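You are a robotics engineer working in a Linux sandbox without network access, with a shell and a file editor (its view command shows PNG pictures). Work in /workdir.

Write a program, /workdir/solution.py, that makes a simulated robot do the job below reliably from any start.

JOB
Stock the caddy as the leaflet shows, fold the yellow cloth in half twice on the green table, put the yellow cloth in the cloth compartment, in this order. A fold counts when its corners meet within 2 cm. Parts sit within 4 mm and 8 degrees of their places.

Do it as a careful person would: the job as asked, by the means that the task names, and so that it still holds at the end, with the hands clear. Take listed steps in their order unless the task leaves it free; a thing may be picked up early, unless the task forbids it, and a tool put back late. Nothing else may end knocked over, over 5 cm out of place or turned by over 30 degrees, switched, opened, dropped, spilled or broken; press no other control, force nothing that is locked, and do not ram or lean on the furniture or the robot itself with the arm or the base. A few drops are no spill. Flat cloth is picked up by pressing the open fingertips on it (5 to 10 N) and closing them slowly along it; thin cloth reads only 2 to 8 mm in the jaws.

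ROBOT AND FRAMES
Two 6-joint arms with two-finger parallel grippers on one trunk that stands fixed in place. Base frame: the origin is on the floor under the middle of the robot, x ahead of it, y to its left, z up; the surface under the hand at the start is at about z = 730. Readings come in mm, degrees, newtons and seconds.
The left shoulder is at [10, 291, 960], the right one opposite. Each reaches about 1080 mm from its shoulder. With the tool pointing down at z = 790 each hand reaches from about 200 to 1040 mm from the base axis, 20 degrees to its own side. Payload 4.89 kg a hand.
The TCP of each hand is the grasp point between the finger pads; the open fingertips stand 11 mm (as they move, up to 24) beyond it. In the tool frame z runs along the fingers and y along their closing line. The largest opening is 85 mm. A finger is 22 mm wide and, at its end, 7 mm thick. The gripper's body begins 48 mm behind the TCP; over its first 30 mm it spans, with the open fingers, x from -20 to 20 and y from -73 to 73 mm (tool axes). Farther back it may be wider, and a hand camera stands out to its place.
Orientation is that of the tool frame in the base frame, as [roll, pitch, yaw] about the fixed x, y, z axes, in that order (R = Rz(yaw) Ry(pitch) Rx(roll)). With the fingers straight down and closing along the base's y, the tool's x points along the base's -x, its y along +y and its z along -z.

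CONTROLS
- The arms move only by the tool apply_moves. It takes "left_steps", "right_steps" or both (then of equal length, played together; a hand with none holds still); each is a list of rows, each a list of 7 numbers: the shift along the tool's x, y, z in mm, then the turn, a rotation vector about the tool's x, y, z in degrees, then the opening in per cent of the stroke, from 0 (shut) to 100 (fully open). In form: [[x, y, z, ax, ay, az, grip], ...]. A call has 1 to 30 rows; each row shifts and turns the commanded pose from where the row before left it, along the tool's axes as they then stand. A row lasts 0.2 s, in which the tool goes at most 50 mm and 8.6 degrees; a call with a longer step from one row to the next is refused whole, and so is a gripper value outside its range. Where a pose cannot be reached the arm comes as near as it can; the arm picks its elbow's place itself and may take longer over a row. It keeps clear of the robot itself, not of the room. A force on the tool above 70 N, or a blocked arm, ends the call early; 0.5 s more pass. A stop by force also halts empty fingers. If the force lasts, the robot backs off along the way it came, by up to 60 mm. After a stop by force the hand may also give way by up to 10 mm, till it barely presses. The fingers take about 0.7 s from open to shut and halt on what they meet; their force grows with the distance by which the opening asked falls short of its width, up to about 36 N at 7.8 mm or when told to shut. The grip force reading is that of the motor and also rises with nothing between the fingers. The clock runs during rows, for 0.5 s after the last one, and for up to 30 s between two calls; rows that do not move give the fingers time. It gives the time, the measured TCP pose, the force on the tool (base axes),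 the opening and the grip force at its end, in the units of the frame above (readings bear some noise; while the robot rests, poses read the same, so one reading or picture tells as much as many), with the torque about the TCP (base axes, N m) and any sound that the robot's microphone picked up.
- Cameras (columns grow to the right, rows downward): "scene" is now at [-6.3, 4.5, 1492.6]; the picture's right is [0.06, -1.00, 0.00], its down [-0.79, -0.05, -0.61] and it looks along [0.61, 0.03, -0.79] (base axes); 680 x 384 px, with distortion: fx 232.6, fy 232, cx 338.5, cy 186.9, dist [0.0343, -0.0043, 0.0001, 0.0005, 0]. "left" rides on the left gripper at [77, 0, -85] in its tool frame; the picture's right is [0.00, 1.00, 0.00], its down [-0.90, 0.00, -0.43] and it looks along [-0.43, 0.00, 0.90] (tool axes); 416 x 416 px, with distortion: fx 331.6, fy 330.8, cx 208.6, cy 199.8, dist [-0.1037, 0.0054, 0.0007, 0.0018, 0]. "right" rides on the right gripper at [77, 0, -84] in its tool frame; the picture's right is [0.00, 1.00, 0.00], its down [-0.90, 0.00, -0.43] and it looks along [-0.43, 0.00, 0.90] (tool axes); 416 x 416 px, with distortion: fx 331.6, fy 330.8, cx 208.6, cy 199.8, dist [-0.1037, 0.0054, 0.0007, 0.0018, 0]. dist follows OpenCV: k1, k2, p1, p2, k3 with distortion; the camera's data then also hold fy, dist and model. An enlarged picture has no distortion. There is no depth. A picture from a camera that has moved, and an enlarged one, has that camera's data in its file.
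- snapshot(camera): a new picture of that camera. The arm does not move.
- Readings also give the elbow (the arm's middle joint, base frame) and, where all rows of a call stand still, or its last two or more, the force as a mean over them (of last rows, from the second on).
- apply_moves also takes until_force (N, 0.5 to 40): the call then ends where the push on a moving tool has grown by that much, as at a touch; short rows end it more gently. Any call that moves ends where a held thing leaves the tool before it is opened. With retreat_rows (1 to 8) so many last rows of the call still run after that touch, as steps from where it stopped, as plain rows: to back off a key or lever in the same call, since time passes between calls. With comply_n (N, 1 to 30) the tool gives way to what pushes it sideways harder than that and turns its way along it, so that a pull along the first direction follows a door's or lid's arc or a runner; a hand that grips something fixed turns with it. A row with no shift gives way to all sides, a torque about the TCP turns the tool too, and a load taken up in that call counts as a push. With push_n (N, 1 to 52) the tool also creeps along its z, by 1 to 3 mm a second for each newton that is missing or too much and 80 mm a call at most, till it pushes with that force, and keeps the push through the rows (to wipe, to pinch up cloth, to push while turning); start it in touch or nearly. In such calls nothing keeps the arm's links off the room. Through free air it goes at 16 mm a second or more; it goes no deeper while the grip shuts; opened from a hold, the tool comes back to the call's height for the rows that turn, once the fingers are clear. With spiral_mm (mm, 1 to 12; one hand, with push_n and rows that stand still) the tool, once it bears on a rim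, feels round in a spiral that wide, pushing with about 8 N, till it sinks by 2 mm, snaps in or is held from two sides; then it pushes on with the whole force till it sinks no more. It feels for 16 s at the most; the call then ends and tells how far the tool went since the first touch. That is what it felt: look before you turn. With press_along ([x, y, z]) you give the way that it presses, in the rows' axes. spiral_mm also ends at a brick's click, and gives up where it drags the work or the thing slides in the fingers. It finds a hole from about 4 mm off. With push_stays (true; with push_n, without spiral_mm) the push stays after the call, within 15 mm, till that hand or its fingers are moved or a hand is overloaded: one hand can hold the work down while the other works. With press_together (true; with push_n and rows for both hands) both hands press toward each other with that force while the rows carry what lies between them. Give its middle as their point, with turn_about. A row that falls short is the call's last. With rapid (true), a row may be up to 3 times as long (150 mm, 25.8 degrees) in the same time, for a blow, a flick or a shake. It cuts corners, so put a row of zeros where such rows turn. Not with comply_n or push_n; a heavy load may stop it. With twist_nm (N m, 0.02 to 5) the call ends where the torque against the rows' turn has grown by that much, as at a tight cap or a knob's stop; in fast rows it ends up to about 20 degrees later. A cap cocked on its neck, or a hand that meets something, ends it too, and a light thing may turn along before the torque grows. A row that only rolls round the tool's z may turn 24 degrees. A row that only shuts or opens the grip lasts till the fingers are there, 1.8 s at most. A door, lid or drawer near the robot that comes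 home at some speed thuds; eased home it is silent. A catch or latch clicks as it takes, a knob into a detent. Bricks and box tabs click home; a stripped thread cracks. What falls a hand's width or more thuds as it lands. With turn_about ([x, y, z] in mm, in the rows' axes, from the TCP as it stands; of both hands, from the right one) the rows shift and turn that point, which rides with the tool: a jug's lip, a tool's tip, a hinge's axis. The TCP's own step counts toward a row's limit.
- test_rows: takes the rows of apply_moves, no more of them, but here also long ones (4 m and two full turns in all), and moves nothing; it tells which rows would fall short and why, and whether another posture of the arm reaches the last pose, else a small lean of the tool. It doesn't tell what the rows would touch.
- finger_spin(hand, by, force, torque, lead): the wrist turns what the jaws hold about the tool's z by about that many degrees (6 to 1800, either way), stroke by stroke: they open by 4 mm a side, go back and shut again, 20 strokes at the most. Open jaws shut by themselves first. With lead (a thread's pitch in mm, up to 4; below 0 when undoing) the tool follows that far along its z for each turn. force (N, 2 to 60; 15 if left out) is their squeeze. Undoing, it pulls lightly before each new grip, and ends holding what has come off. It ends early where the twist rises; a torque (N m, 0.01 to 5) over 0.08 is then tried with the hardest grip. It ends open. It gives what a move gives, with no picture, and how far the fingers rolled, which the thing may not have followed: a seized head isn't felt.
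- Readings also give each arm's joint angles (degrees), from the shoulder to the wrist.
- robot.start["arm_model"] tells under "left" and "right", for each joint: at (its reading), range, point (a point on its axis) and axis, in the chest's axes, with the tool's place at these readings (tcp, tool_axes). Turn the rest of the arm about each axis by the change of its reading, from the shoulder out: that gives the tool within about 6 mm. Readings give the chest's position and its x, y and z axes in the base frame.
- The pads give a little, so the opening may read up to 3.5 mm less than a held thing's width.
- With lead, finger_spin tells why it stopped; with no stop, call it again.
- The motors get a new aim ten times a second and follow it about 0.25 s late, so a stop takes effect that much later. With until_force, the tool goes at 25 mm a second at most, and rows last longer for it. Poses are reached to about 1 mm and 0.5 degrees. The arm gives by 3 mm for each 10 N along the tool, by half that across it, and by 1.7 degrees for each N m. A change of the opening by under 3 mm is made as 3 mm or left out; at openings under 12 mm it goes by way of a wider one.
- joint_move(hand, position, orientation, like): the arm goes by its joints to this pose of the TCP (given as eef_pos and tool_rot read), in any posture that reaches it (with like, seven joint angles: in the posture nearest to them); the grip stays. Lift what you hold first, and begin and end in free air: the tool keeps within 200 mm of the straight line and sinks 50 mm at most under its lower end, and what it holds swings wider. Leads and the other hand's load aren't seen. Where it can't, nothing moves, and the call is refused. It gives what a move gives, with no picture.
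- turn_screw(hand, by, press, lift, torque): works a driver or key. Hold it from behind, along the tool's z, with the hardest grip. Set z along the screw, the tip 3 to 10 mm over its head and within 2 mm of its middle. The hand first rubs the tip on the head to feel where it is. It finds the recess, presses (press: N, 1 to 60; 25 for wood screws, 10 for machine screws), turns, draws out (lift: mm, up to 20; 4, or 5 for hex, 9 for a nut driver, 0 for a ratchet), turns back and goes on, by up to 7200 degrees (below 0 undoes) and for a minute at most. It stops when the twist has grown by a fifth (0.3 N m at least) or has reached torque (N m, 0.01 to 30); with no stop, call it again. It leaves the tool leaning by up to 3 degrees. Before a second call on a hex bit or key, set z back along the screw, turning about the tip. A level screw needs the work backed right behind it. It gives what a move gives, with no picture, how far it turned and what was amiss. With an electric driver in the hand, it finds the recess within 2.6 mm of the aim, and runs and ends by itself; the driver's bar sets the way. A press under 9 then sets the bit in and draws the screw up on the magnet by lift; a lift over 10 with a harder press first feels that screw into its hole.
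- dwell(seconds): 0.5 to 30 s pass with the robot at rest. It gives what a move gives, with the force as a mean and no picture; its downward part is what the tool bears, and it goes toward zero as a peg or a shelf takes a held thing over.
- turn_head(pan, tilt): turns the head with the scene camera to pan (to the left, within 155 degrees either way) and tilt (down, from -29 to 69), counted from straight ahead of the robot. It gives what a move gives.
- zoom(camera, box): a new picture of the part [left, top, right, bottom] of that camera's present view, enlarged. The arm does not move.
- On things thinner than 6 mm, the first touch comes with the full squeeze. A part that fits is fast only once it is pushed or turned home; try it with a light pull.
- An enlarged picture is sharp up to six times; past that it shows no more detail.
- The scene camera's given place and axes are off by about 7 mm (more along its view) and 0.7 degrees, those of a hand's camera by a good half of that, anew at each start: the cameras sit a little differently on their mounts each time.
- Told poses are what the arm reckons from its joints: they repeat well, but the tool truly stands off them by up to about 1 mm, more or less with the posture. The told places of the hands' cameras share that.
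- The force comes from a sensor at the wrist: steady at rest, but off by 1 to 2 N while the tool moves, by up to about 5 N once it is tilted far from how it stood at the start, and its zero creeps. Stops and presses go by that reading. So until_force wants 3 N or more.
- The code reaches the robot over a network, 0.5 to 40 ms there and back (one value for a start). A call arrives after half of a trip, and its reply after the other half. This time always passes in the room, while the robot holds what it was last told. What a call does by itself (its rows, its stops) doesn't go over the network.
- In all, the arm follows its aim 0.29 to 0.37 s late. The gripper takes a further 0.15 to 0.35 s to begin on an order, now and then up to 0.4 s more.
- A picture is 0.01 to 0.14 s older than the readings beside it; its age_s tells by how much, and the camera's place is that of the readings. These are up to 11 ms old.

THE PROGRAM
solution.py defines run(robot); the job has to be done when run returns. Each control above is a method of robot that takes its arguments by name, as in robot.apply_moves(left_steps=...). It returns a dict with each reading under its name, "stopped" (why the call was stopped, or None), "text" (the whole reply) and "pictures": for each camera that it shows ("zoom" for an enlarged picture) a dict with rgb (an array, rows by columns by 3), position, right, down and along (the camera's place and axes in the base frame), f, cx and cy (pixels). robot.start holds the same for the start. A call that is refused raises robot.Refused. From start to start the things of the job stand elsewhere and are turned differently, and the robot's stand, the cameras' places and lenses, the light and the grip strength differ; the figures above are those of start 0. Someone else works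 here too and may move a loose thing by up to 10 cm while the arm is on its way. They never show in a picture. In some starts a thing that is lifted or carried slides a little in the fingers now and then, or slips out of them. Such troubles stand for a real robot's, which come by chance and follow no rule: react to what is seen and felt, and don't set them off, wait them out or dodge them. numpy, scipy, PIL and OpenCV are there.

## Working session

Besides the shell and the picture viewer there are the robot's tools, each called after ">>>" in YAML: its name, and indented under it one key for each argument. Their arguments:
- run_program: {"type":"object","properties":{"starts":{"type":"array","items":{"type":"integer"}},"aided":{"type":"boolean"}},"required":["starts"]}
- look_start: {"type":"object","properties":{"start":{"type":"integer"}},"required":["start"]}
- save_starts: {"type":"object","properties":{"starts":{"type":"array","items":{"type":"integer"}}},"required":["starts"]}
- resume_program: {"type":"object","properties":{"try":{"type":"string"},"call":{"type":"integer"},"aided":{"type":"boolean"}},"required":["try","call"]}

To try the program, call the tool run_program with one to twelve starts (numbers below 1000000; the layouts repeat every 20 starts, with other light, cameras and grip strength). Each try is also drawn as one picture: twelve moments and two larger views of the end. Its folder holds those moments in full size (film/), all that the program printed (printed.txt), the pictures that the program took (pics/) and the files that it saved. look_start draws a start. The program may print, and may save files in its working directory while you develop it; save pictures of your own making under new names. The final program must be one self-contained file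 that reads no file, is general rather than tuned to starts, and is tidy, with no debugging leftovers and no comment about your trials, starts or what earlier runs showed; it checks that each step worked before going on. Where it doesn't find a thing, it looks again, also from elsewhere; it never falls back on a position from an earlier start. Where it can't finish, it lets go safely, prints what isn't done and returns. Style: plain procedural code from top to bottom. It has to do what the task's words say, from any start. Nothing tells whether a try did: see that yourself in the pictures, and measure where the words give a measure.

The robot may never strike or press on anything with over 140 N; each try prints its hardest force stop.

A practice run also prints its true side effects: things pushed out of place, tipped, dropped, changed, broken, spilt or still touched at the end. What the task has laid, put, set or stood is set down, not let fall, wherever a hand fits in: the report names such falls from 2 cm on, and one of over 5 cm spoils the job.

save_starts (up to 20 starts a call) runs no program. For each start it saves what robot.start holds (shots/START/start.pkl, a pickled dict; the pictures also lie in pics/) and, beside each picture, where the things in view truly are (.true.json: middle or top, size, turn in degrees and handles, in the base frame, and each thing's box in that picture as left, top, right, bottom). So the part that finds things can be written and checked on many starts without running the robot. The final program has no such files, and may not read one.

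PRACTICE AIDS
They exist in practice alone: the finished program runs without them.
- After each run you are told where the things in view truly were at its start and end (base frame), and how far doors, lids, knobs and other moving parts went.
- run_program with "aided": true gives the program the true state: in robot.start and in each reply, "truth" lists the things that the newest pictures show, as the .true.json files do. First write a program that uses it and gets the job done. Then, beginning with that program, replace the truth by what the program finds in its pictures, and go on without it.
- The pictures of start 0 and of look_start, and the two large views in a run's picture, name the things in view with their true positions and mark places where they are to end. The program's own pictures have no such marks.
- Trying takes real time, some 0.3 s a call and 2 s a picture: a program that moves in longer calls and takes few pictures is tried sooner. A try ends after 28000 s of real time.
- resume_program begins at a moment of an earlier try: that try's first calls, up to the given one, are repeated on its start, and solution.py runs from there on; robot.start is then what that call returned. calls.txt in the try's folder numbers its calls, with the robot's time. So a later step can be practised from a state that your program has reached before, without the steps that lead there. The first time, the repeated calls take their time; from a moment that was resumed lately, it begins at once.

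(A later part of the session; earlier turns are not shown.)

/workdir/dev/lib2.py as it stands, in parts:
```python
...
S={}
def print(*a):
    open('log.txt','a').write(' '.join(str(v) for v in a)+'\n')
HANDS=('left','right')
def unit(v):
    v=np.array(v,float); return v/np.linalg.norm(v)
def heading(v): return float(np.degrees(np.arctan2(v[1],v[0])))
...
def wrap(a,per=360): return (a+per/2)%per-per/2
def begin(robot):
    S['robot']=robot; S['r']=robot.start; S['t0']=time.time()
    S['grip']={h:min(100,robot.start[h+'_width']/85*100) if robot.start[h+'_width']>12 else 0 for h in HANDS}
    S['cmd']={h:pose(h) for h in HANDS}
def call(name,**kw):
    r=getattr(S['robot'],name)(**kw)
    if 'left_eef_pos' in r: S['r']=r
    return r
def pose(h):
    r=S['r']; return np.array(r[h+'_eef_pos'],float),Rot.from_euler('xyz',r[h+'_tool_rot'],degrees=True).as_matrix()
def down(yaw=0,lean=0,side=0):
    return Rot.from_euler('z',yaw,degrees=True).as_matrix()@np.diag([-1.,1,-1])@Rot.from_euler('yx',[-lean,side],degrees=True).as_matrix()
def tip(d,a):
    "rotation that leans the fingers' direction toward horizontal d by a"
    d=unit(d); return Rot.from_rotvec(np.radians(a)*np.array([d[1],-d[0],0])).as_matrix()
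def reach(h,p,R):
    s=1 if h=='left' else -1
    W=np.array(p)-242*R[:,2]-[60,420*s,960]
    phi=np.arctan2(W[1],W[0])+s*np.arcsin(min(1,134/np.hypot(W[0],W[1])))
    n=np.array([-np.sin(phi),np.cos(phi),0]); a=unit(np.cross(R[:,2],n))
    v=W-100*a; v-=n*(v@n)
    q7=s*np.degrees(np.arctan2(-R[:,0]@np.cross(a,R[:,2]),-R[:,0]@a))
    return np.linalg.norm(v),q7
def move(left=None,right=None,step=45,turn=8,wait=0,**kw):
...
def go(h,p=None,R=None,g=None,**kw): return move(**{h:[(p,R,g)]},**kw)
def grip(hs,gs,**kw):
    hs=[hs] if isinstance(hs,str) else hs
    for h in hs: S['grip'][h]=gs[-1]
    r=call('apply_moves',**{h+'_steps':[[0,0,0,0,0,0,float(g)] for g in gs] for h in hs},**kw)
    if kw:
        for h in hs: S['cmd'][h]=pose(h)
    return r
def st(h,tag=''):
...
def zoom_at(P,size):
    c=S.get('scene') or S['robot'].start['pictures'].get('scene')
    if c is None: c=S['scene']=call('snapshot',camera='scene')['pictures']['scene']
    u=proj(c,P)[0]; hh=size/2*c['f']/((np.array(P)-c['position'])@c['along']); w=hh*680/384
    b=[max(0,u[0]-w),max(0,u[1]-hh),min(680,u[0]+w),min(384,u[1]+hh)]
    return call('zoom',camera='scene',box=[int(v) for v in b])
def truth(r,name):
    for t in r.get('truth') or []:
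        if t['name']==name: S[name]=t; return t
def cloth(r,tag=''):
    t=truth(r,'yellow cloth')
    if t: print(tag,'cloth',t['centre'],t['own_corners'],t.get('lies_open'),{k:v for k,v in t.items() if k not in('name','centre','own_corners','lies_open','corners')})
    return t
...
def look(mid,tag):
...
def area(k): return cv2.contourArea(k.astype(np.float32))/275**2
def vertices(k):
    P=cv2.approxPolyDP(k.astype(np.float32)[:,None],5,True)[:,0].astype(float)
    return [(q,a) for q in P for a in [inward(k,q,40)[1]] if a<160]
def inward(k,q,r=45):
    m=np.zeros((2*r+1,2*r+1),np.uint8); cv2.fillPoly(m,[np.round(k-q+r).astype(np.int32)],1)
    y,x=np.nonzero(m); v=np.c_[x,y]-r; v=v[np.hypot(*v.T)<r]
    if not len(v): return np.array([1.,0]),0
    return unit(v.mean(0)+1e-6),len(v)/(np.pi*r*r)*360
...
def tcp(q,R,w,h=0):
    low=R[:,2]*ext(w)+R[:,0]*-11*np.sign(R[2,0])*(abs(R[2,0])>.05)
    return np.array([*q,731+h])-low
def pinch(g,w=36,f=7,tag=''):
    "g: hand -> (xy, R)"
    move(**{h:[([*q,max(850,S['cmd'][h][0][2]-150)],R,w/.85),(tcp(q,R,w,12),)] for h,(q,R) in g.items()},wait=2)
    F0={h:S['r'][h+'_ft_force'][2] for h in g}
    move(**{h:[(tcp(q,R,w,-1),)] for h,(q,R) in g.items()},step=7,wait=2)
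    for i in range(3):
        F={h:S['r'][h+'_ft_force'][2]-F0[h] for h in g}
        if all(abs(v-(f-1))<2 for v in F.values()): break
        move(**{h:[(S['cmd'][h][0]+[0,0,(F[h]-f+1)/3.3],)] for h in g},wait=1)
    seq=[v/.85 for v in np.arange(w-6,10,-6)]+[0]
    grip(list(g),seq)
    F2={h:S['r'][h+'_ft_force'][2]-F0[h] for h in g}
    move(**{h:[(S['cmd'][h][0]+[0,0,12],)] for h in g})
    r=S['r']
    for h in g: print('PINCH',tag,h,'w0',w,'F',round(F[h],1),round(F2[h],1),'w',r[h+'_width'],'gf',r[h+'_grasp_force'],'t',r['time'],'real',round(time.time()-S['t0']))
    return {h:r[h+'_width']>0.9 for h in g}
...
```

View /workdir/pics/m.png

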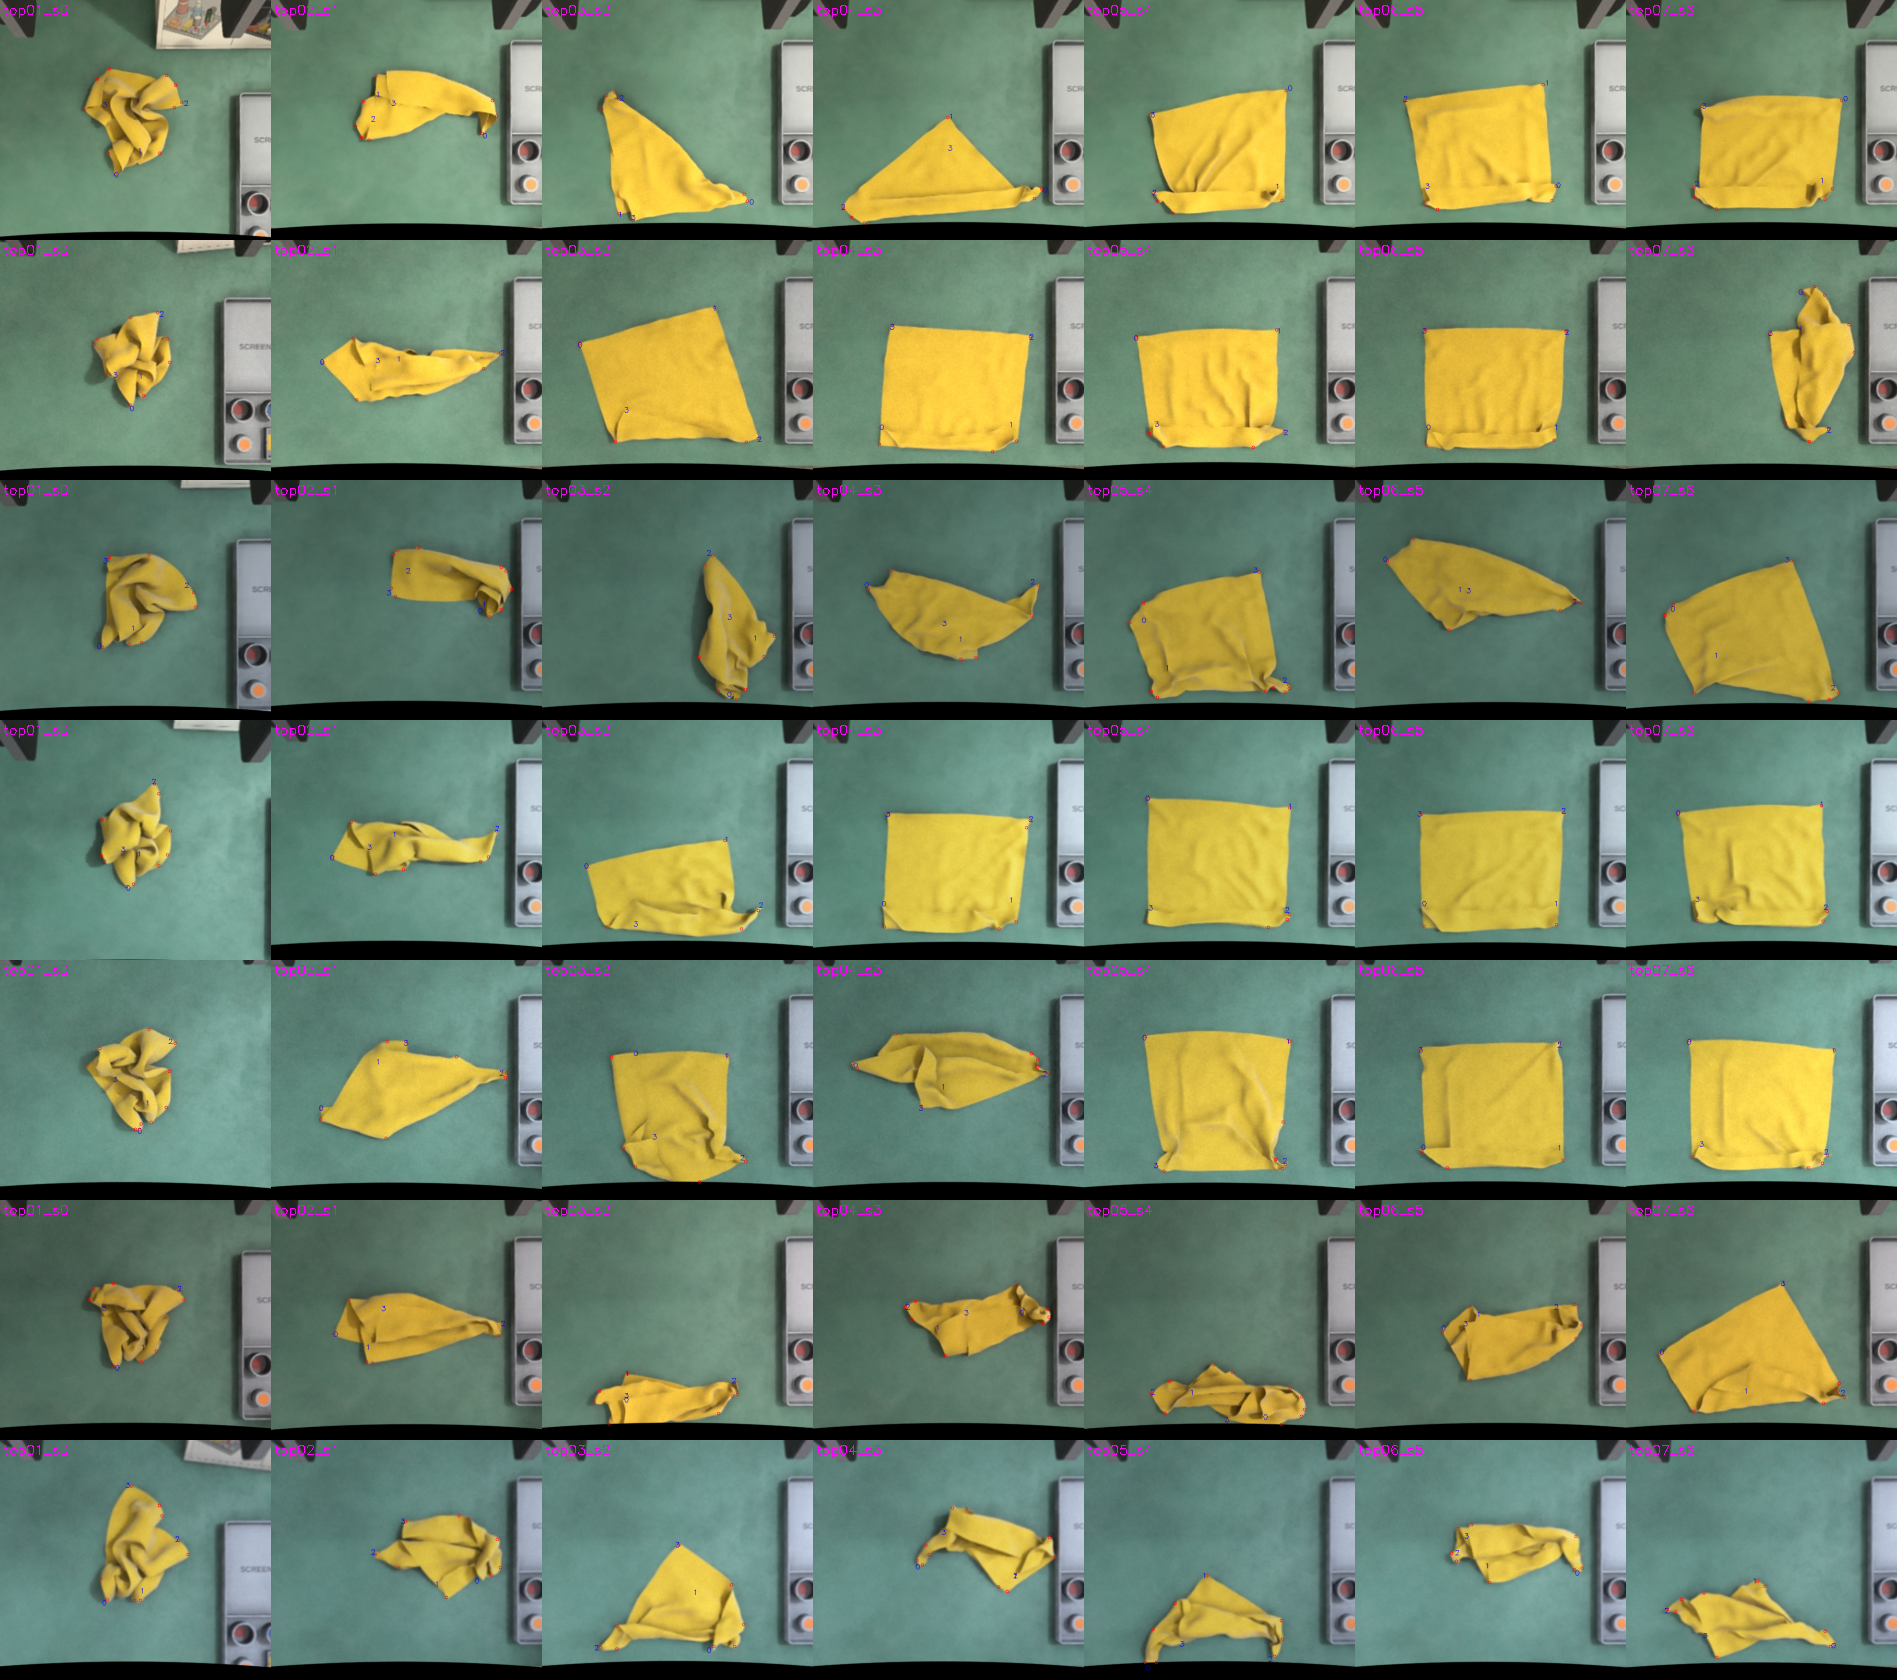

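```bash
cd /workdir; cat > dev/e5.py <<'E'
def run(robot):
    begin(robot)
    for name,seq in [('12',[30,24,18,12,0]),('12+0',[30,24,18,12,0,0]),('15',[39,33,27,21,15,0]),('direct',[0]),('20',[32,20,0]),('5',[30,25,20,15,10,5,0,0])]:
      for mode in ('still','moving'):
        out=[]
        for n in range(4):
            grip(HANDS,[45/.85]); t=S['r']['time']
            if mode=='still': r=grip(HANDS,[v/.85 for v in seq])
            else: r=call('apply_moves',**{h+'_steps':[[0,0,.3*(-1)**i,0,0,0,v/.85] for i,v in enumerate(seq)] for h in HANDS})
            t=r['time']-t; r=call('dwell',seconds=.7)
            out.append((round(t,1),r['left_width'],r['left_grasp_force'],r['right_width'],r['right_grasp_force']))
        print(name,mode,out)
E
cat dev/lib2.py dev/e5.py > solution.py; grep -n 'stop' runs/006_start0/calls.txt; sed -n 36,50p runs/006_start0/calls.txt | tr '\n' ';'
```

```text
36 85.3 s snapshot;37 90.2 s apply_moves;38 91.7 s apply_moves;39 92.8 s apply_moves;40 93.9 s apply_moves;41 95.0 s apply_moves;42 98.4 s apply_moves;43 100.1 s apply_moves;44 102.0 s apply_moves;45 103.5 s apply_moves;46 104.6 s apply_moves;47 105.7 s apply_moves;48 106.8 s apply_moves;49 111.4 s apply_moves;50 112.3 s apply_moves;
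```

>>> run_program:
  starts: [0]

```text
start 0: the program ran to its end; ended at 275 s after 144 calls; force stops 0; side effects: none; picture: runs/007_start0/film.png
truly, at the start (base frame, mm): contact spray can middle [747.0, -401.0, 778.0], turned 171.0 degrees; screen cleaner middle [442.0, -277.0, 775.0], turned 162.0 degrees; dusting brush middle [653.0, -380.0, 768.0], turned -91.0 degrees; solder dispenser middle [745.0, -260.0, 761.0], turned 87.0 degrees; heat paste middle [655.0, -486.0, 749.0], turned -60.0 degrees; orange tape roll middle [615.0, -293.0, 739.0], turned 176.0 degrees; fuse pack middle [599.0, -402.0, 745.0], turned 14.0 degrees; yellow cloth middle [707.0, 153.0, 746.0], its own corners [[601.0, 190.0, 735.0], [647.0, 145.0, 733.0], [738.0, 56.0, 731.0], [735.0, 212.0, 755.0]], 32% lying open; green table top [748.0, 28.0, 730.0], turned -90.0 degrees; cloth compartment top [669.0, -140.0, 736.0], turned -90.0 degrees; grey caddy middle [603.0, -140.0, 744.0], turned -90.0 degrees; folded blue t-shirt middle [638.0, -752.0, 759.0], turned -89.0 degrees
truly, at the end (base frame, mm): contact spray can middle [747.0, -401.0, 778.0], turned 171.0 degrees; screen cleaner middle [442.0, -277.0, 775.0], turned 162.0 degrees; dusting brush middle [653.0, -380.0, 768.0], turned -91.0 degrees; solder dispenser middle [745.0, -260.0, 761.0], turned 87.0 degrees; heat paste middle [655.0, -486.0, 749.0], turned -60.0 degrees; orange tape roll middle [615.0, -293.0, 739.0], turned 176.0 degrees; fuse pack middle [599.0, -402.0, 745.0], turned 14.0 degrees; yellow cloth middle [707.0, 153.0, 746.0], its own corners [[601.0, 190.0, 735.0], [647.0, 145.0, 733.0], [738.0, 56.0, 731.0], [735.0, 212.0, 755.0]], 32% lying open; green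 table top [748.0, 28.0, 730.0], turned -90.0 degrees; cloth compartment top [669.0, -140.0, 736.0], turned -90.0 degrees; grey caddy middle [603.0, -140.0, 744.0], turned -90.0 degrees; folded blue t-shirt middle [638.0, -752.0, 759.0], turned -89.0 degrees
```

```bash
cd /workdir; cat runs/007*/log.txt
```

```text
12 still [(2.3, 0.0, 28.7, 0.0, 28.9), (2.3, 0.0, 28.3, 0.0, 28.0), (2.3, 0.0, 28.3, 0.0, 27.8), (2.9, 0.0, 27.9, 0.0, 28.9)]
12 moving [(3.9, 0.0, 29.2, 0.0, 27.3), (2.4, 0.0, 26.5, 0.0, 26.5), (2.3, 0.0, 28.4, 0.0, 29.1), (3.9, 0.0, 28.5, 0.0, 28.6)]
12+0 still [(3.1, 0.0, 28.2, 0.0, 28.8), (4.1, 0.0, 27.5, 0.0, 29.1), (2.5, 0.0, 27.2, 0.0, 29.0), (3.1, 0.0, 28.7, 0.0, 29.3)]
12+0 moving [(3.1, 0.0, 29.4, 0.0, 26.6), (2.5, 0.0, 26.9, 0.0, 28.8), (2.5, 0.0, 27.8, 0.0, 26.7), (4.3, 0.0, 27.6, 0.0, 28.6)]
15 still [(3.3, 0.0, 29.3, 0.0, 29.0), (2.3, 0.0, 28.9, 0.0, 28.8), (2.5, 0.0, 27.0, 0.0, 28.9), (2.5, 0.0, 27.9, 0.0, 27.2)]
15 moving [(3.3, 0.0, 28.6, 0.0, 28.9), (3.1, 0.0, 29.2, 0.0, 26.0), (2.5, 0.0, 28.8, 0.0, 28.8), (2.3, 0.0, 29.3, 0.0, 28.7)]
direct still [(1.7, 0.0, 28.8, 0.0, 29.2), (2.2, 0.0, 18.9, 0.0, 27.8), (2.2, 0.0, 28.3, 0.0, 29.4), (1.6, 0.0, 27.8, 0.0, 28.7)]
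direct moving [(2.2, 0.0, 29.5, 0.0, 21.0), (2.2, 0.0, 27.7, 0.0, 28.7), (1.5, 0.0, 27.8, 0.0, 25.9), (1.7, 0.0, 27.4, 0.0, 22.3)]
20 still [(2.1, 0.0, 27.8, 0.0, 28.6), (2.1, 0.0, 28.8, 0.0, 26.3), (2.1, 0.0, 27.8, 0.0, 27.8), (2.1, 0.0, 27.6, 0.0, 28.1)]
20 moving [(2.2, 0.0, 28.6, 0.0, 27.8), (2.1, 0.0, 28.8, 0.0, 29.0), (2.1, 0.0, 28.2, 0.0, 27.6), (2.7, 0.0, 28.7, 0.0, 28.7)]
5 still [(5.1, 0.0, 25.9, 0.0, 28.6), (4.1, 0.0, 28.6, 0.0, 29.2), (4.3, 0.0, 29.0, 0.0, 28.8), (5.1, 0.0, 29.0, 0.0, 28.9)]
5 moving [(5.3, 0.0, 28.8, 0.0, 29.1), (4.4, 0.0, 29.1, 0.0, 26.9), (4.3, 0.0, 28.3, 0.0, 28.1), (5.7, 0.0, 28.8, 0.0, 29.0)]
```

```bash
cd /workdir; python3 - <<'E'
s=open('dev/lib2.py').read()
s=s[:s.index('def pinch(g')]
s=s.replace("    if kw:\n        for h in hs: S['cmd'][h]=pose(h)","    if r['stopped']: print('STOP grip',r['stopped'][:110])\n    if kw or r['stopped']:\n        for h in hs: S['cmd'][h]=pose(h)")
s+='''
import random
def pinch(g,w=44,f=6,tag='',pull=None):
    "g: hand -> (xy, R)"
    if any(np.linalg.norm(S['cmd'][h][0][:2]-q)>40 for h,(q,R) in g.items()):
        move(**{h:[([*q,max(850,S['cmd'][h][0][2]-150)],R,w/.85),(tcp(q,R,w,12),)] for h,(q,R) in g.items()},wait=1)
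    else: move(**{h:[(tcp(q,R,w,12),R,w/.85)] for h,(q,R) in g.items()},wait=3)
    F0={h:S['r'][h+'_ft_force'][2] for h in g}
    move(**{h:[(tcp(q,R,w,-1),)] for h,(q,R) in g.items()},step=7,wait=1)
    for i in range(3):
        F={h:S['r'][h+'_ft_force'][2]-F0[h] for h in g}
        if all(abs(v-f)<2.5 for v in F.values()): break
        move(**{h:[(S['cmd'][h][0]+[0,0,(F[h]-f)/3.3],)] for h in g},wait=1)
    var=random.choice('abc'); t=S['r']['time']
    seq={'a':[0,0],'b':[w-8,w-16,w-24,0,0],'c':[w-7,w-14,w-21,16,0,0]}[var]
    n=len(seq)-1
    move(**{h:[(S['cmd'][h][0]+np.array([*(pull[h] if pull else (0,0)),0.8])*min(1,(i+1)/n),None,v/.85) for i,v in enumerate(seq)] for h in g})
    F2={h:S['r'][h+'_ft_force'][2]-F0[h] for h in g}; g1={h:S['r'][h+'_grasp_force'] for h in g}; t=S['r']['time']-t
    move(**{h:[(S['cmd'][h][0]+[0,0,12],)] for h in g})
    r=S['r']
    for h in g:
        print('PINCH',tag,h[0],var,'w0',w,'F',round(F[h]),round(F2[h]),'w',r[h+'_width'],'gf',round(g1[h]),round(r[h+'_grasp_force']),'dt',round(t,1))
        if r[h+'_width']>0.9 and r[h+'_grasp_force']<18:
            r=grip(h,[3,0,0]); print('PINCH   reshut',r[h+'_width'],r[h+'_grasp_force'])
    return {h:r[h+'_width']>0.9 for h in g}
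def lean_for(h,q,yaw,z=755):
    for lean in [0,10,-10,15,-15,20,-20,25,-25,30,-30,35,-35,40,-40]:
        if reach(h,[*q,z],down(yaw,lean))[0]<800 and reach(h,[*q,860],down(yaw,lean))[0]<808: return down(yaw,lean)
    return down(yaw)
def grab(spec,tag,w=44,pull=None):
    "spec: hand -> (point, inward dir, R)"
    todo=dict(spec); got={}
    for n in range(3):
        g={h:(q+d*3*n,R) for h,(q,d,R) in todo.items()}
        ok=pinch(g,w+5*n,tag=f'{tag}{n}',pull=pull if n==0 else None)
        for h in g:
            if ok[h]: got[h]=g[h]; del todo[h]
        if not todo: break
    return got
def letgo(hs,w=50):
    grip(hs,[w/.85,w/.85])
    move(**{h:[(S['cmd'][h][0]+[0,0,110],)] for h in hs})
def Rz(a): return Rot.from_euler('z',a,degrees=True).as_matrix()
'''
open('dev/lib3.py','w').write(s)
E
cat > dev/flat3.py <<'E'
def kite(k,A,W):
    d,_=inward(k,A,30); g=grab({'left':(A+d*22,d,down(wrap(heading(d),180)))},'kite',w=38)
    if not g: go('left',S['cmd']['left'][0]+[0,0,100]); return None
    q,R=g['left']
    move(left=[([*q,900],),([W[0],W[1]+240,1135],)],wait=2)
    move(left=[([W[0],W[1]-130,775],),([W[0],W[1]-150,760],)],step=30)
    letgo(['left'])
    return np.array([W[0],W[1]-170])
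def sides(a,b): return (b,a) if a[1]+.3*a[0]<b[1]+.3*b[0] else (a,b)
def take_edge(k,a,b,kind,tag,tilt=0):
    "returns hand poses relative to the edge, outward normal u"
    a,b=sides(a,b); v=unit(a-b); u=np.array([-v[1],v[0]])
    if (k.mean(0)-a)@u>0: u=-u
    spec={}; pull={}
    for h,q,s in(('left',a,1),('right',b,-1)):
        if kind=='P':
            yaw=heading(-s*v); spec[h]=(q-u*27-s*v*14,-u,down(yaw,tilt)); pull[h]=(0,0)
        else:
            d=unit(-u-s*v) if kind=='B' else inward(k,q)[0]
            c=heading(v)-90-20*s if kind=='V' else heading(v)-90
            spec[h]=(q+d*(30 if kind=='B' else 24),d,down(wrap(heading(d)-c,180)+c)); pull[h]=-s*v*10
    g=grab(spec,tag+kind,pull=pull,w=38 if kind=='V' else 44)
    if len(g)<2: letgo(HANDS); return None
    return g,u,v
def hang(g,v,mid,L):
    a,b=g['left'][0],g['right'][0]; D=np.linalg.norm(a-b); rot=Rz(wrap(90-heading(v)))
    move(**{h:[([*S['cmd'][h][0][:2],860],),([mid[0],mid[1]+s*(D/2-12),765+L],rot@g[h][1])] for h,s in zip(HANDS,(1,-1))})
    return D
def taut():
    pl,pr=S['cmd']['left'][0],S['cmd']['right'][0]
    move(left=[(pl+[0,40,0],)],right=[(pr-[0,40,0],)],step=4,until_force=3)
    pl,pr=pose('left')[0],pose('right')[0]; print('span',round(pl[1]-pr[1]),S['r']['left_width'],S['r']['right_width'])
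    S['cmd']={h:(pose(h)[0]-[0,3*s,0],pose(h)[1]) for h,s in zip(HANDS,(1,-1))}
def shift(*offs,**kw): return move(**{h:[(S['cmd'][h][0]+o,) for o in offs] for h in HANDS},**kw)
def widen(d): move(**{h:[(S['cmd'][h][0]+[0,s*d/2,0],)] for h,s in zip(HANDS,(1,-1))})
def stretch(k,a,b,W,kind):
    r=take_edge(k,a,b,kind,'edge')
    if r is None: return None
    g,u,v=r; s=1 if kind=='V' else np.sign(u@[v[1],-v[0]])
    L=235 if kind=='P' else 260
    D=hang(g,v,[W[0]-s*135,W[1]],L); print('D',round(D),kind,s)
    if kind=='V': taut()
    else: widen(22 if kind=='P' else 14)
    shift([s*L,0,-L+12],[s*(L+25),0,-L-5],step=30)
    held=[S['cmd'][h][0][:2] for h in HANDS]
    letgo(HANDS)
    return held
def best_edge(k,held):
    V=vertices(k); best=(1e9,)
    for i,(a,aa) in enumerate(V):
        for b,ab in V[:i]:
            L=np.linalg.norm(a-b)
            if L<170: continue
            e=(b-a)/L; s=(k-a)@e; o=(k-a)@[-e[1],e[0]]; o*=np.sign(o.mean())
            out=max(0,-o.min())
            c=abs(L-272)/10+(abs(aa-88)+abs(ab-88))/20+out/8+abs(wrap(heading(e)-80,180))/60
            n=sum(any(np.linalg.norm(q-p)<55 for p in held) for q in(a,b))
            c+=[0,1.5,8][n]
            if c<best[0]: best=(c,a,b)
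    return best
def flatten(W,mid,kind):
    held=[]; A=None
    for n in range(7):
        k,t=look(mid,f's{n}'); mid=[*W,0]
        V=vertices(k); (c,(w1,w2),an)=cv2.minAreaRect(k.astype(np.float32))
        if area(k)>0.88 and min(w1,w2)>255 and area(k)*275**2/w1/w2>0.85: return k,t
        be=best_edge(k,held); print('best',be)
        if A is not None:
            A=k[np.argmin(np.linalg.norm(k-A,axis=1))]; C=k[np.argmax(np.linalg.norm(k-A,axis=1))]
            print('kite length',np.linalg.norm(A-C))
            if np.linalg.norm(A-C)<335: A=kite(k,C,W); continue
            e=unit(C-A); off=(k-A)@[-e[1],e[0]]; far=np.linalg.norm(k-A,axis=1)>225
            held=stretch(k,A,k[np.argmax(abs(off)*far)],W,'V') or []; A=None
        elif be[0]<8:
            held=stretch(k,be[1],be[2],W,kind if be[0]<4.5 else 'V') or []
        else:
            A,a=min(V,key=lambda v:abs(v[1]-80)-0.3*np.linalg.norm(v[0]-k.mean(0))+100*any(np.linalg.norm(v[0]-p)<55 for p in held))
            A=kite(k,A,W); held=[]
    return None,None
E
cat > dev/e6.py <<'E'
def gaps(t):
    O=np.array(t['own_corners']); return [int(np.linalg.norm(O[i]-O[j])) for i in range(4) for j in range(i)]
def fold1(k,t,kind,W):
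    O=np.array(t['own_corners'])[:,:2]; i=np.argsort(O[:,0])
    r=take_edge(k,O[i[0]],O[i[1]],kind,'fold1')
    if r is None: return
    g,u,v=r; L=228 if kind=='P' else 255
    hang(g,v,[W[0]-130,W[1]],L); widen(22 if kind=='P' else 14)
    shift([190,0,-150],step=28); 
    t=cloth(zoom_at([W[0]-30,W[1],760],330),'half'); O=np.array(t['own_corners'])[i[2:],:2]
    a,b=sides(*O); v=unit(a-b); u=np.array([-v[1],v[0]]); D=np.linalg.norm(S['cmd']['left'][0]-S['cmd']['right'][0]); ways={}
    for h,s in zip(HANDS,(1,-1)):
        e=(a+b)/2+s*v*D/2-u*(40 if kind=='P' else 21); p,R=S['cmd'][h]; R=Rz(heading(v)-90)@R; z=p[2]-755
        ways[h]=[(tcp(p[:2]+(e-p[:2])*f,R,0,hh),R) for f,hh in((.4,z*.92),(.7,z*.55),(.92,22),(1,6))]
    move(**ways,step=25)
    cloth(zoom_at([W[0]-30,W[1],740],330),'held')
    letgo(HANDS)
def fold2(k,var,W):
    box=cv2.boxPoints(cv2.minAreaRect(k.astype(np.float32))).astype(float)
    i=np.argsort(box[:,1]); a=box[i[:2]].mean(0); b=box[i[2:]].mean(0); u=unit(a-b); v=np.array([-u[1],u[0]])
    if var in(0,1):
        R=down(heading(v)); g=grab({'left':(a-u*27,-u,R)},f'fold2v{var}_')
        if not g: return
        q=g['left'][0]; hs=['left']; off={'left':0}
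    else:
        half=np.linalg.norm(box[i[0]]-box[i[1]])/2-14; off={'left':half,'right':-half}; hs=HANDS
        g=grab({h:(a-u*27+v*off[h],-u,down(heading(-v*np.sign(off[h])) if h=='right' else heading(v),-10 if h=='left' else 10)) for h in HANDS},f'fold2v{var}_')
        if len(g)<2: letgo(HANDS); return
        q=a-u*27
    P=lambda c,hh:{h:(tcp(c+v*off[h],S['cmd'][h][1],0,hh),) for h in hs}
    def path(*ws,**kw): move(**{h:[P(*w)[h] for w in ws] for h in hs},**kw)
    if var==1:
        R=g['left'][1]; e=b+u*12
        move(left=[(tcp(q+(e-q)*f,Rf,0,hh),Rf) for f,hh in((.12,40),(.3,75),(.5,90),(.7,75),(.88,45),(1,14)) for Rf in [tip(u,35*f)@R]],step=28)
        cloth(zoom_at([*b,740],330),'held'); letgo(hs,30); return
    path((q,60),(q-u*30,245),wait=3)
    cloth(zoom_at([*q,840],400),'hang')
    path((q-u*220,90),step=28)
    t=cloth(zoom_at([*q,760],330),'half'); O=np.array(t['own_corners']); O=O[np.argsort(O[:,2])[:2],:2].mean(0)
    e=q+u*((O-q)@u-40); p=q-u*220
    path(*[(p+(e-p)*f,hh) for f,hh in((.4,85),(.7,55),(.92,25),(1,8))],step=25)
    cloth(zoom_at([*e,740],330),'held'); letgo(hs)
def run(robot):
    begin(robot); random.seed(robot.start['left_eef_pos'][0])
    c=cloth(robot.start); T=truth(robot.start,'green table'); cad=truth(robot.start,'grey caddy')['centre']
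    W=np.array([T['top'][0]-340+205,cad[1]+93+200])
    var={707:0,697:1,614:2,696:3,724:4,654:5,634:0,640:1,721:2,625:3,686:4,734:5}.get(int(c['centre'][0]),0)
    kind='PB'[var%2]
    k,t=flatten(W,c['centre'],kind)
    if k is None: return
    print('FLAT',gaps(t)); fold1(k,t,kind,W)
    k,t=look([*W,0],f'fold1{kind}'); print('FOLD1',kind,gaps(t))
    fold2(k,var%3,W)
    k,t=look([*W,0],f'fold2v{var%3}'); print('FOLD2',var%3,gaps(t))
E
cat dev/lib3.py dev/flat3.py dev/e6.py > solution.py; python3 -c "import solution"
```

```text
(no output)
```

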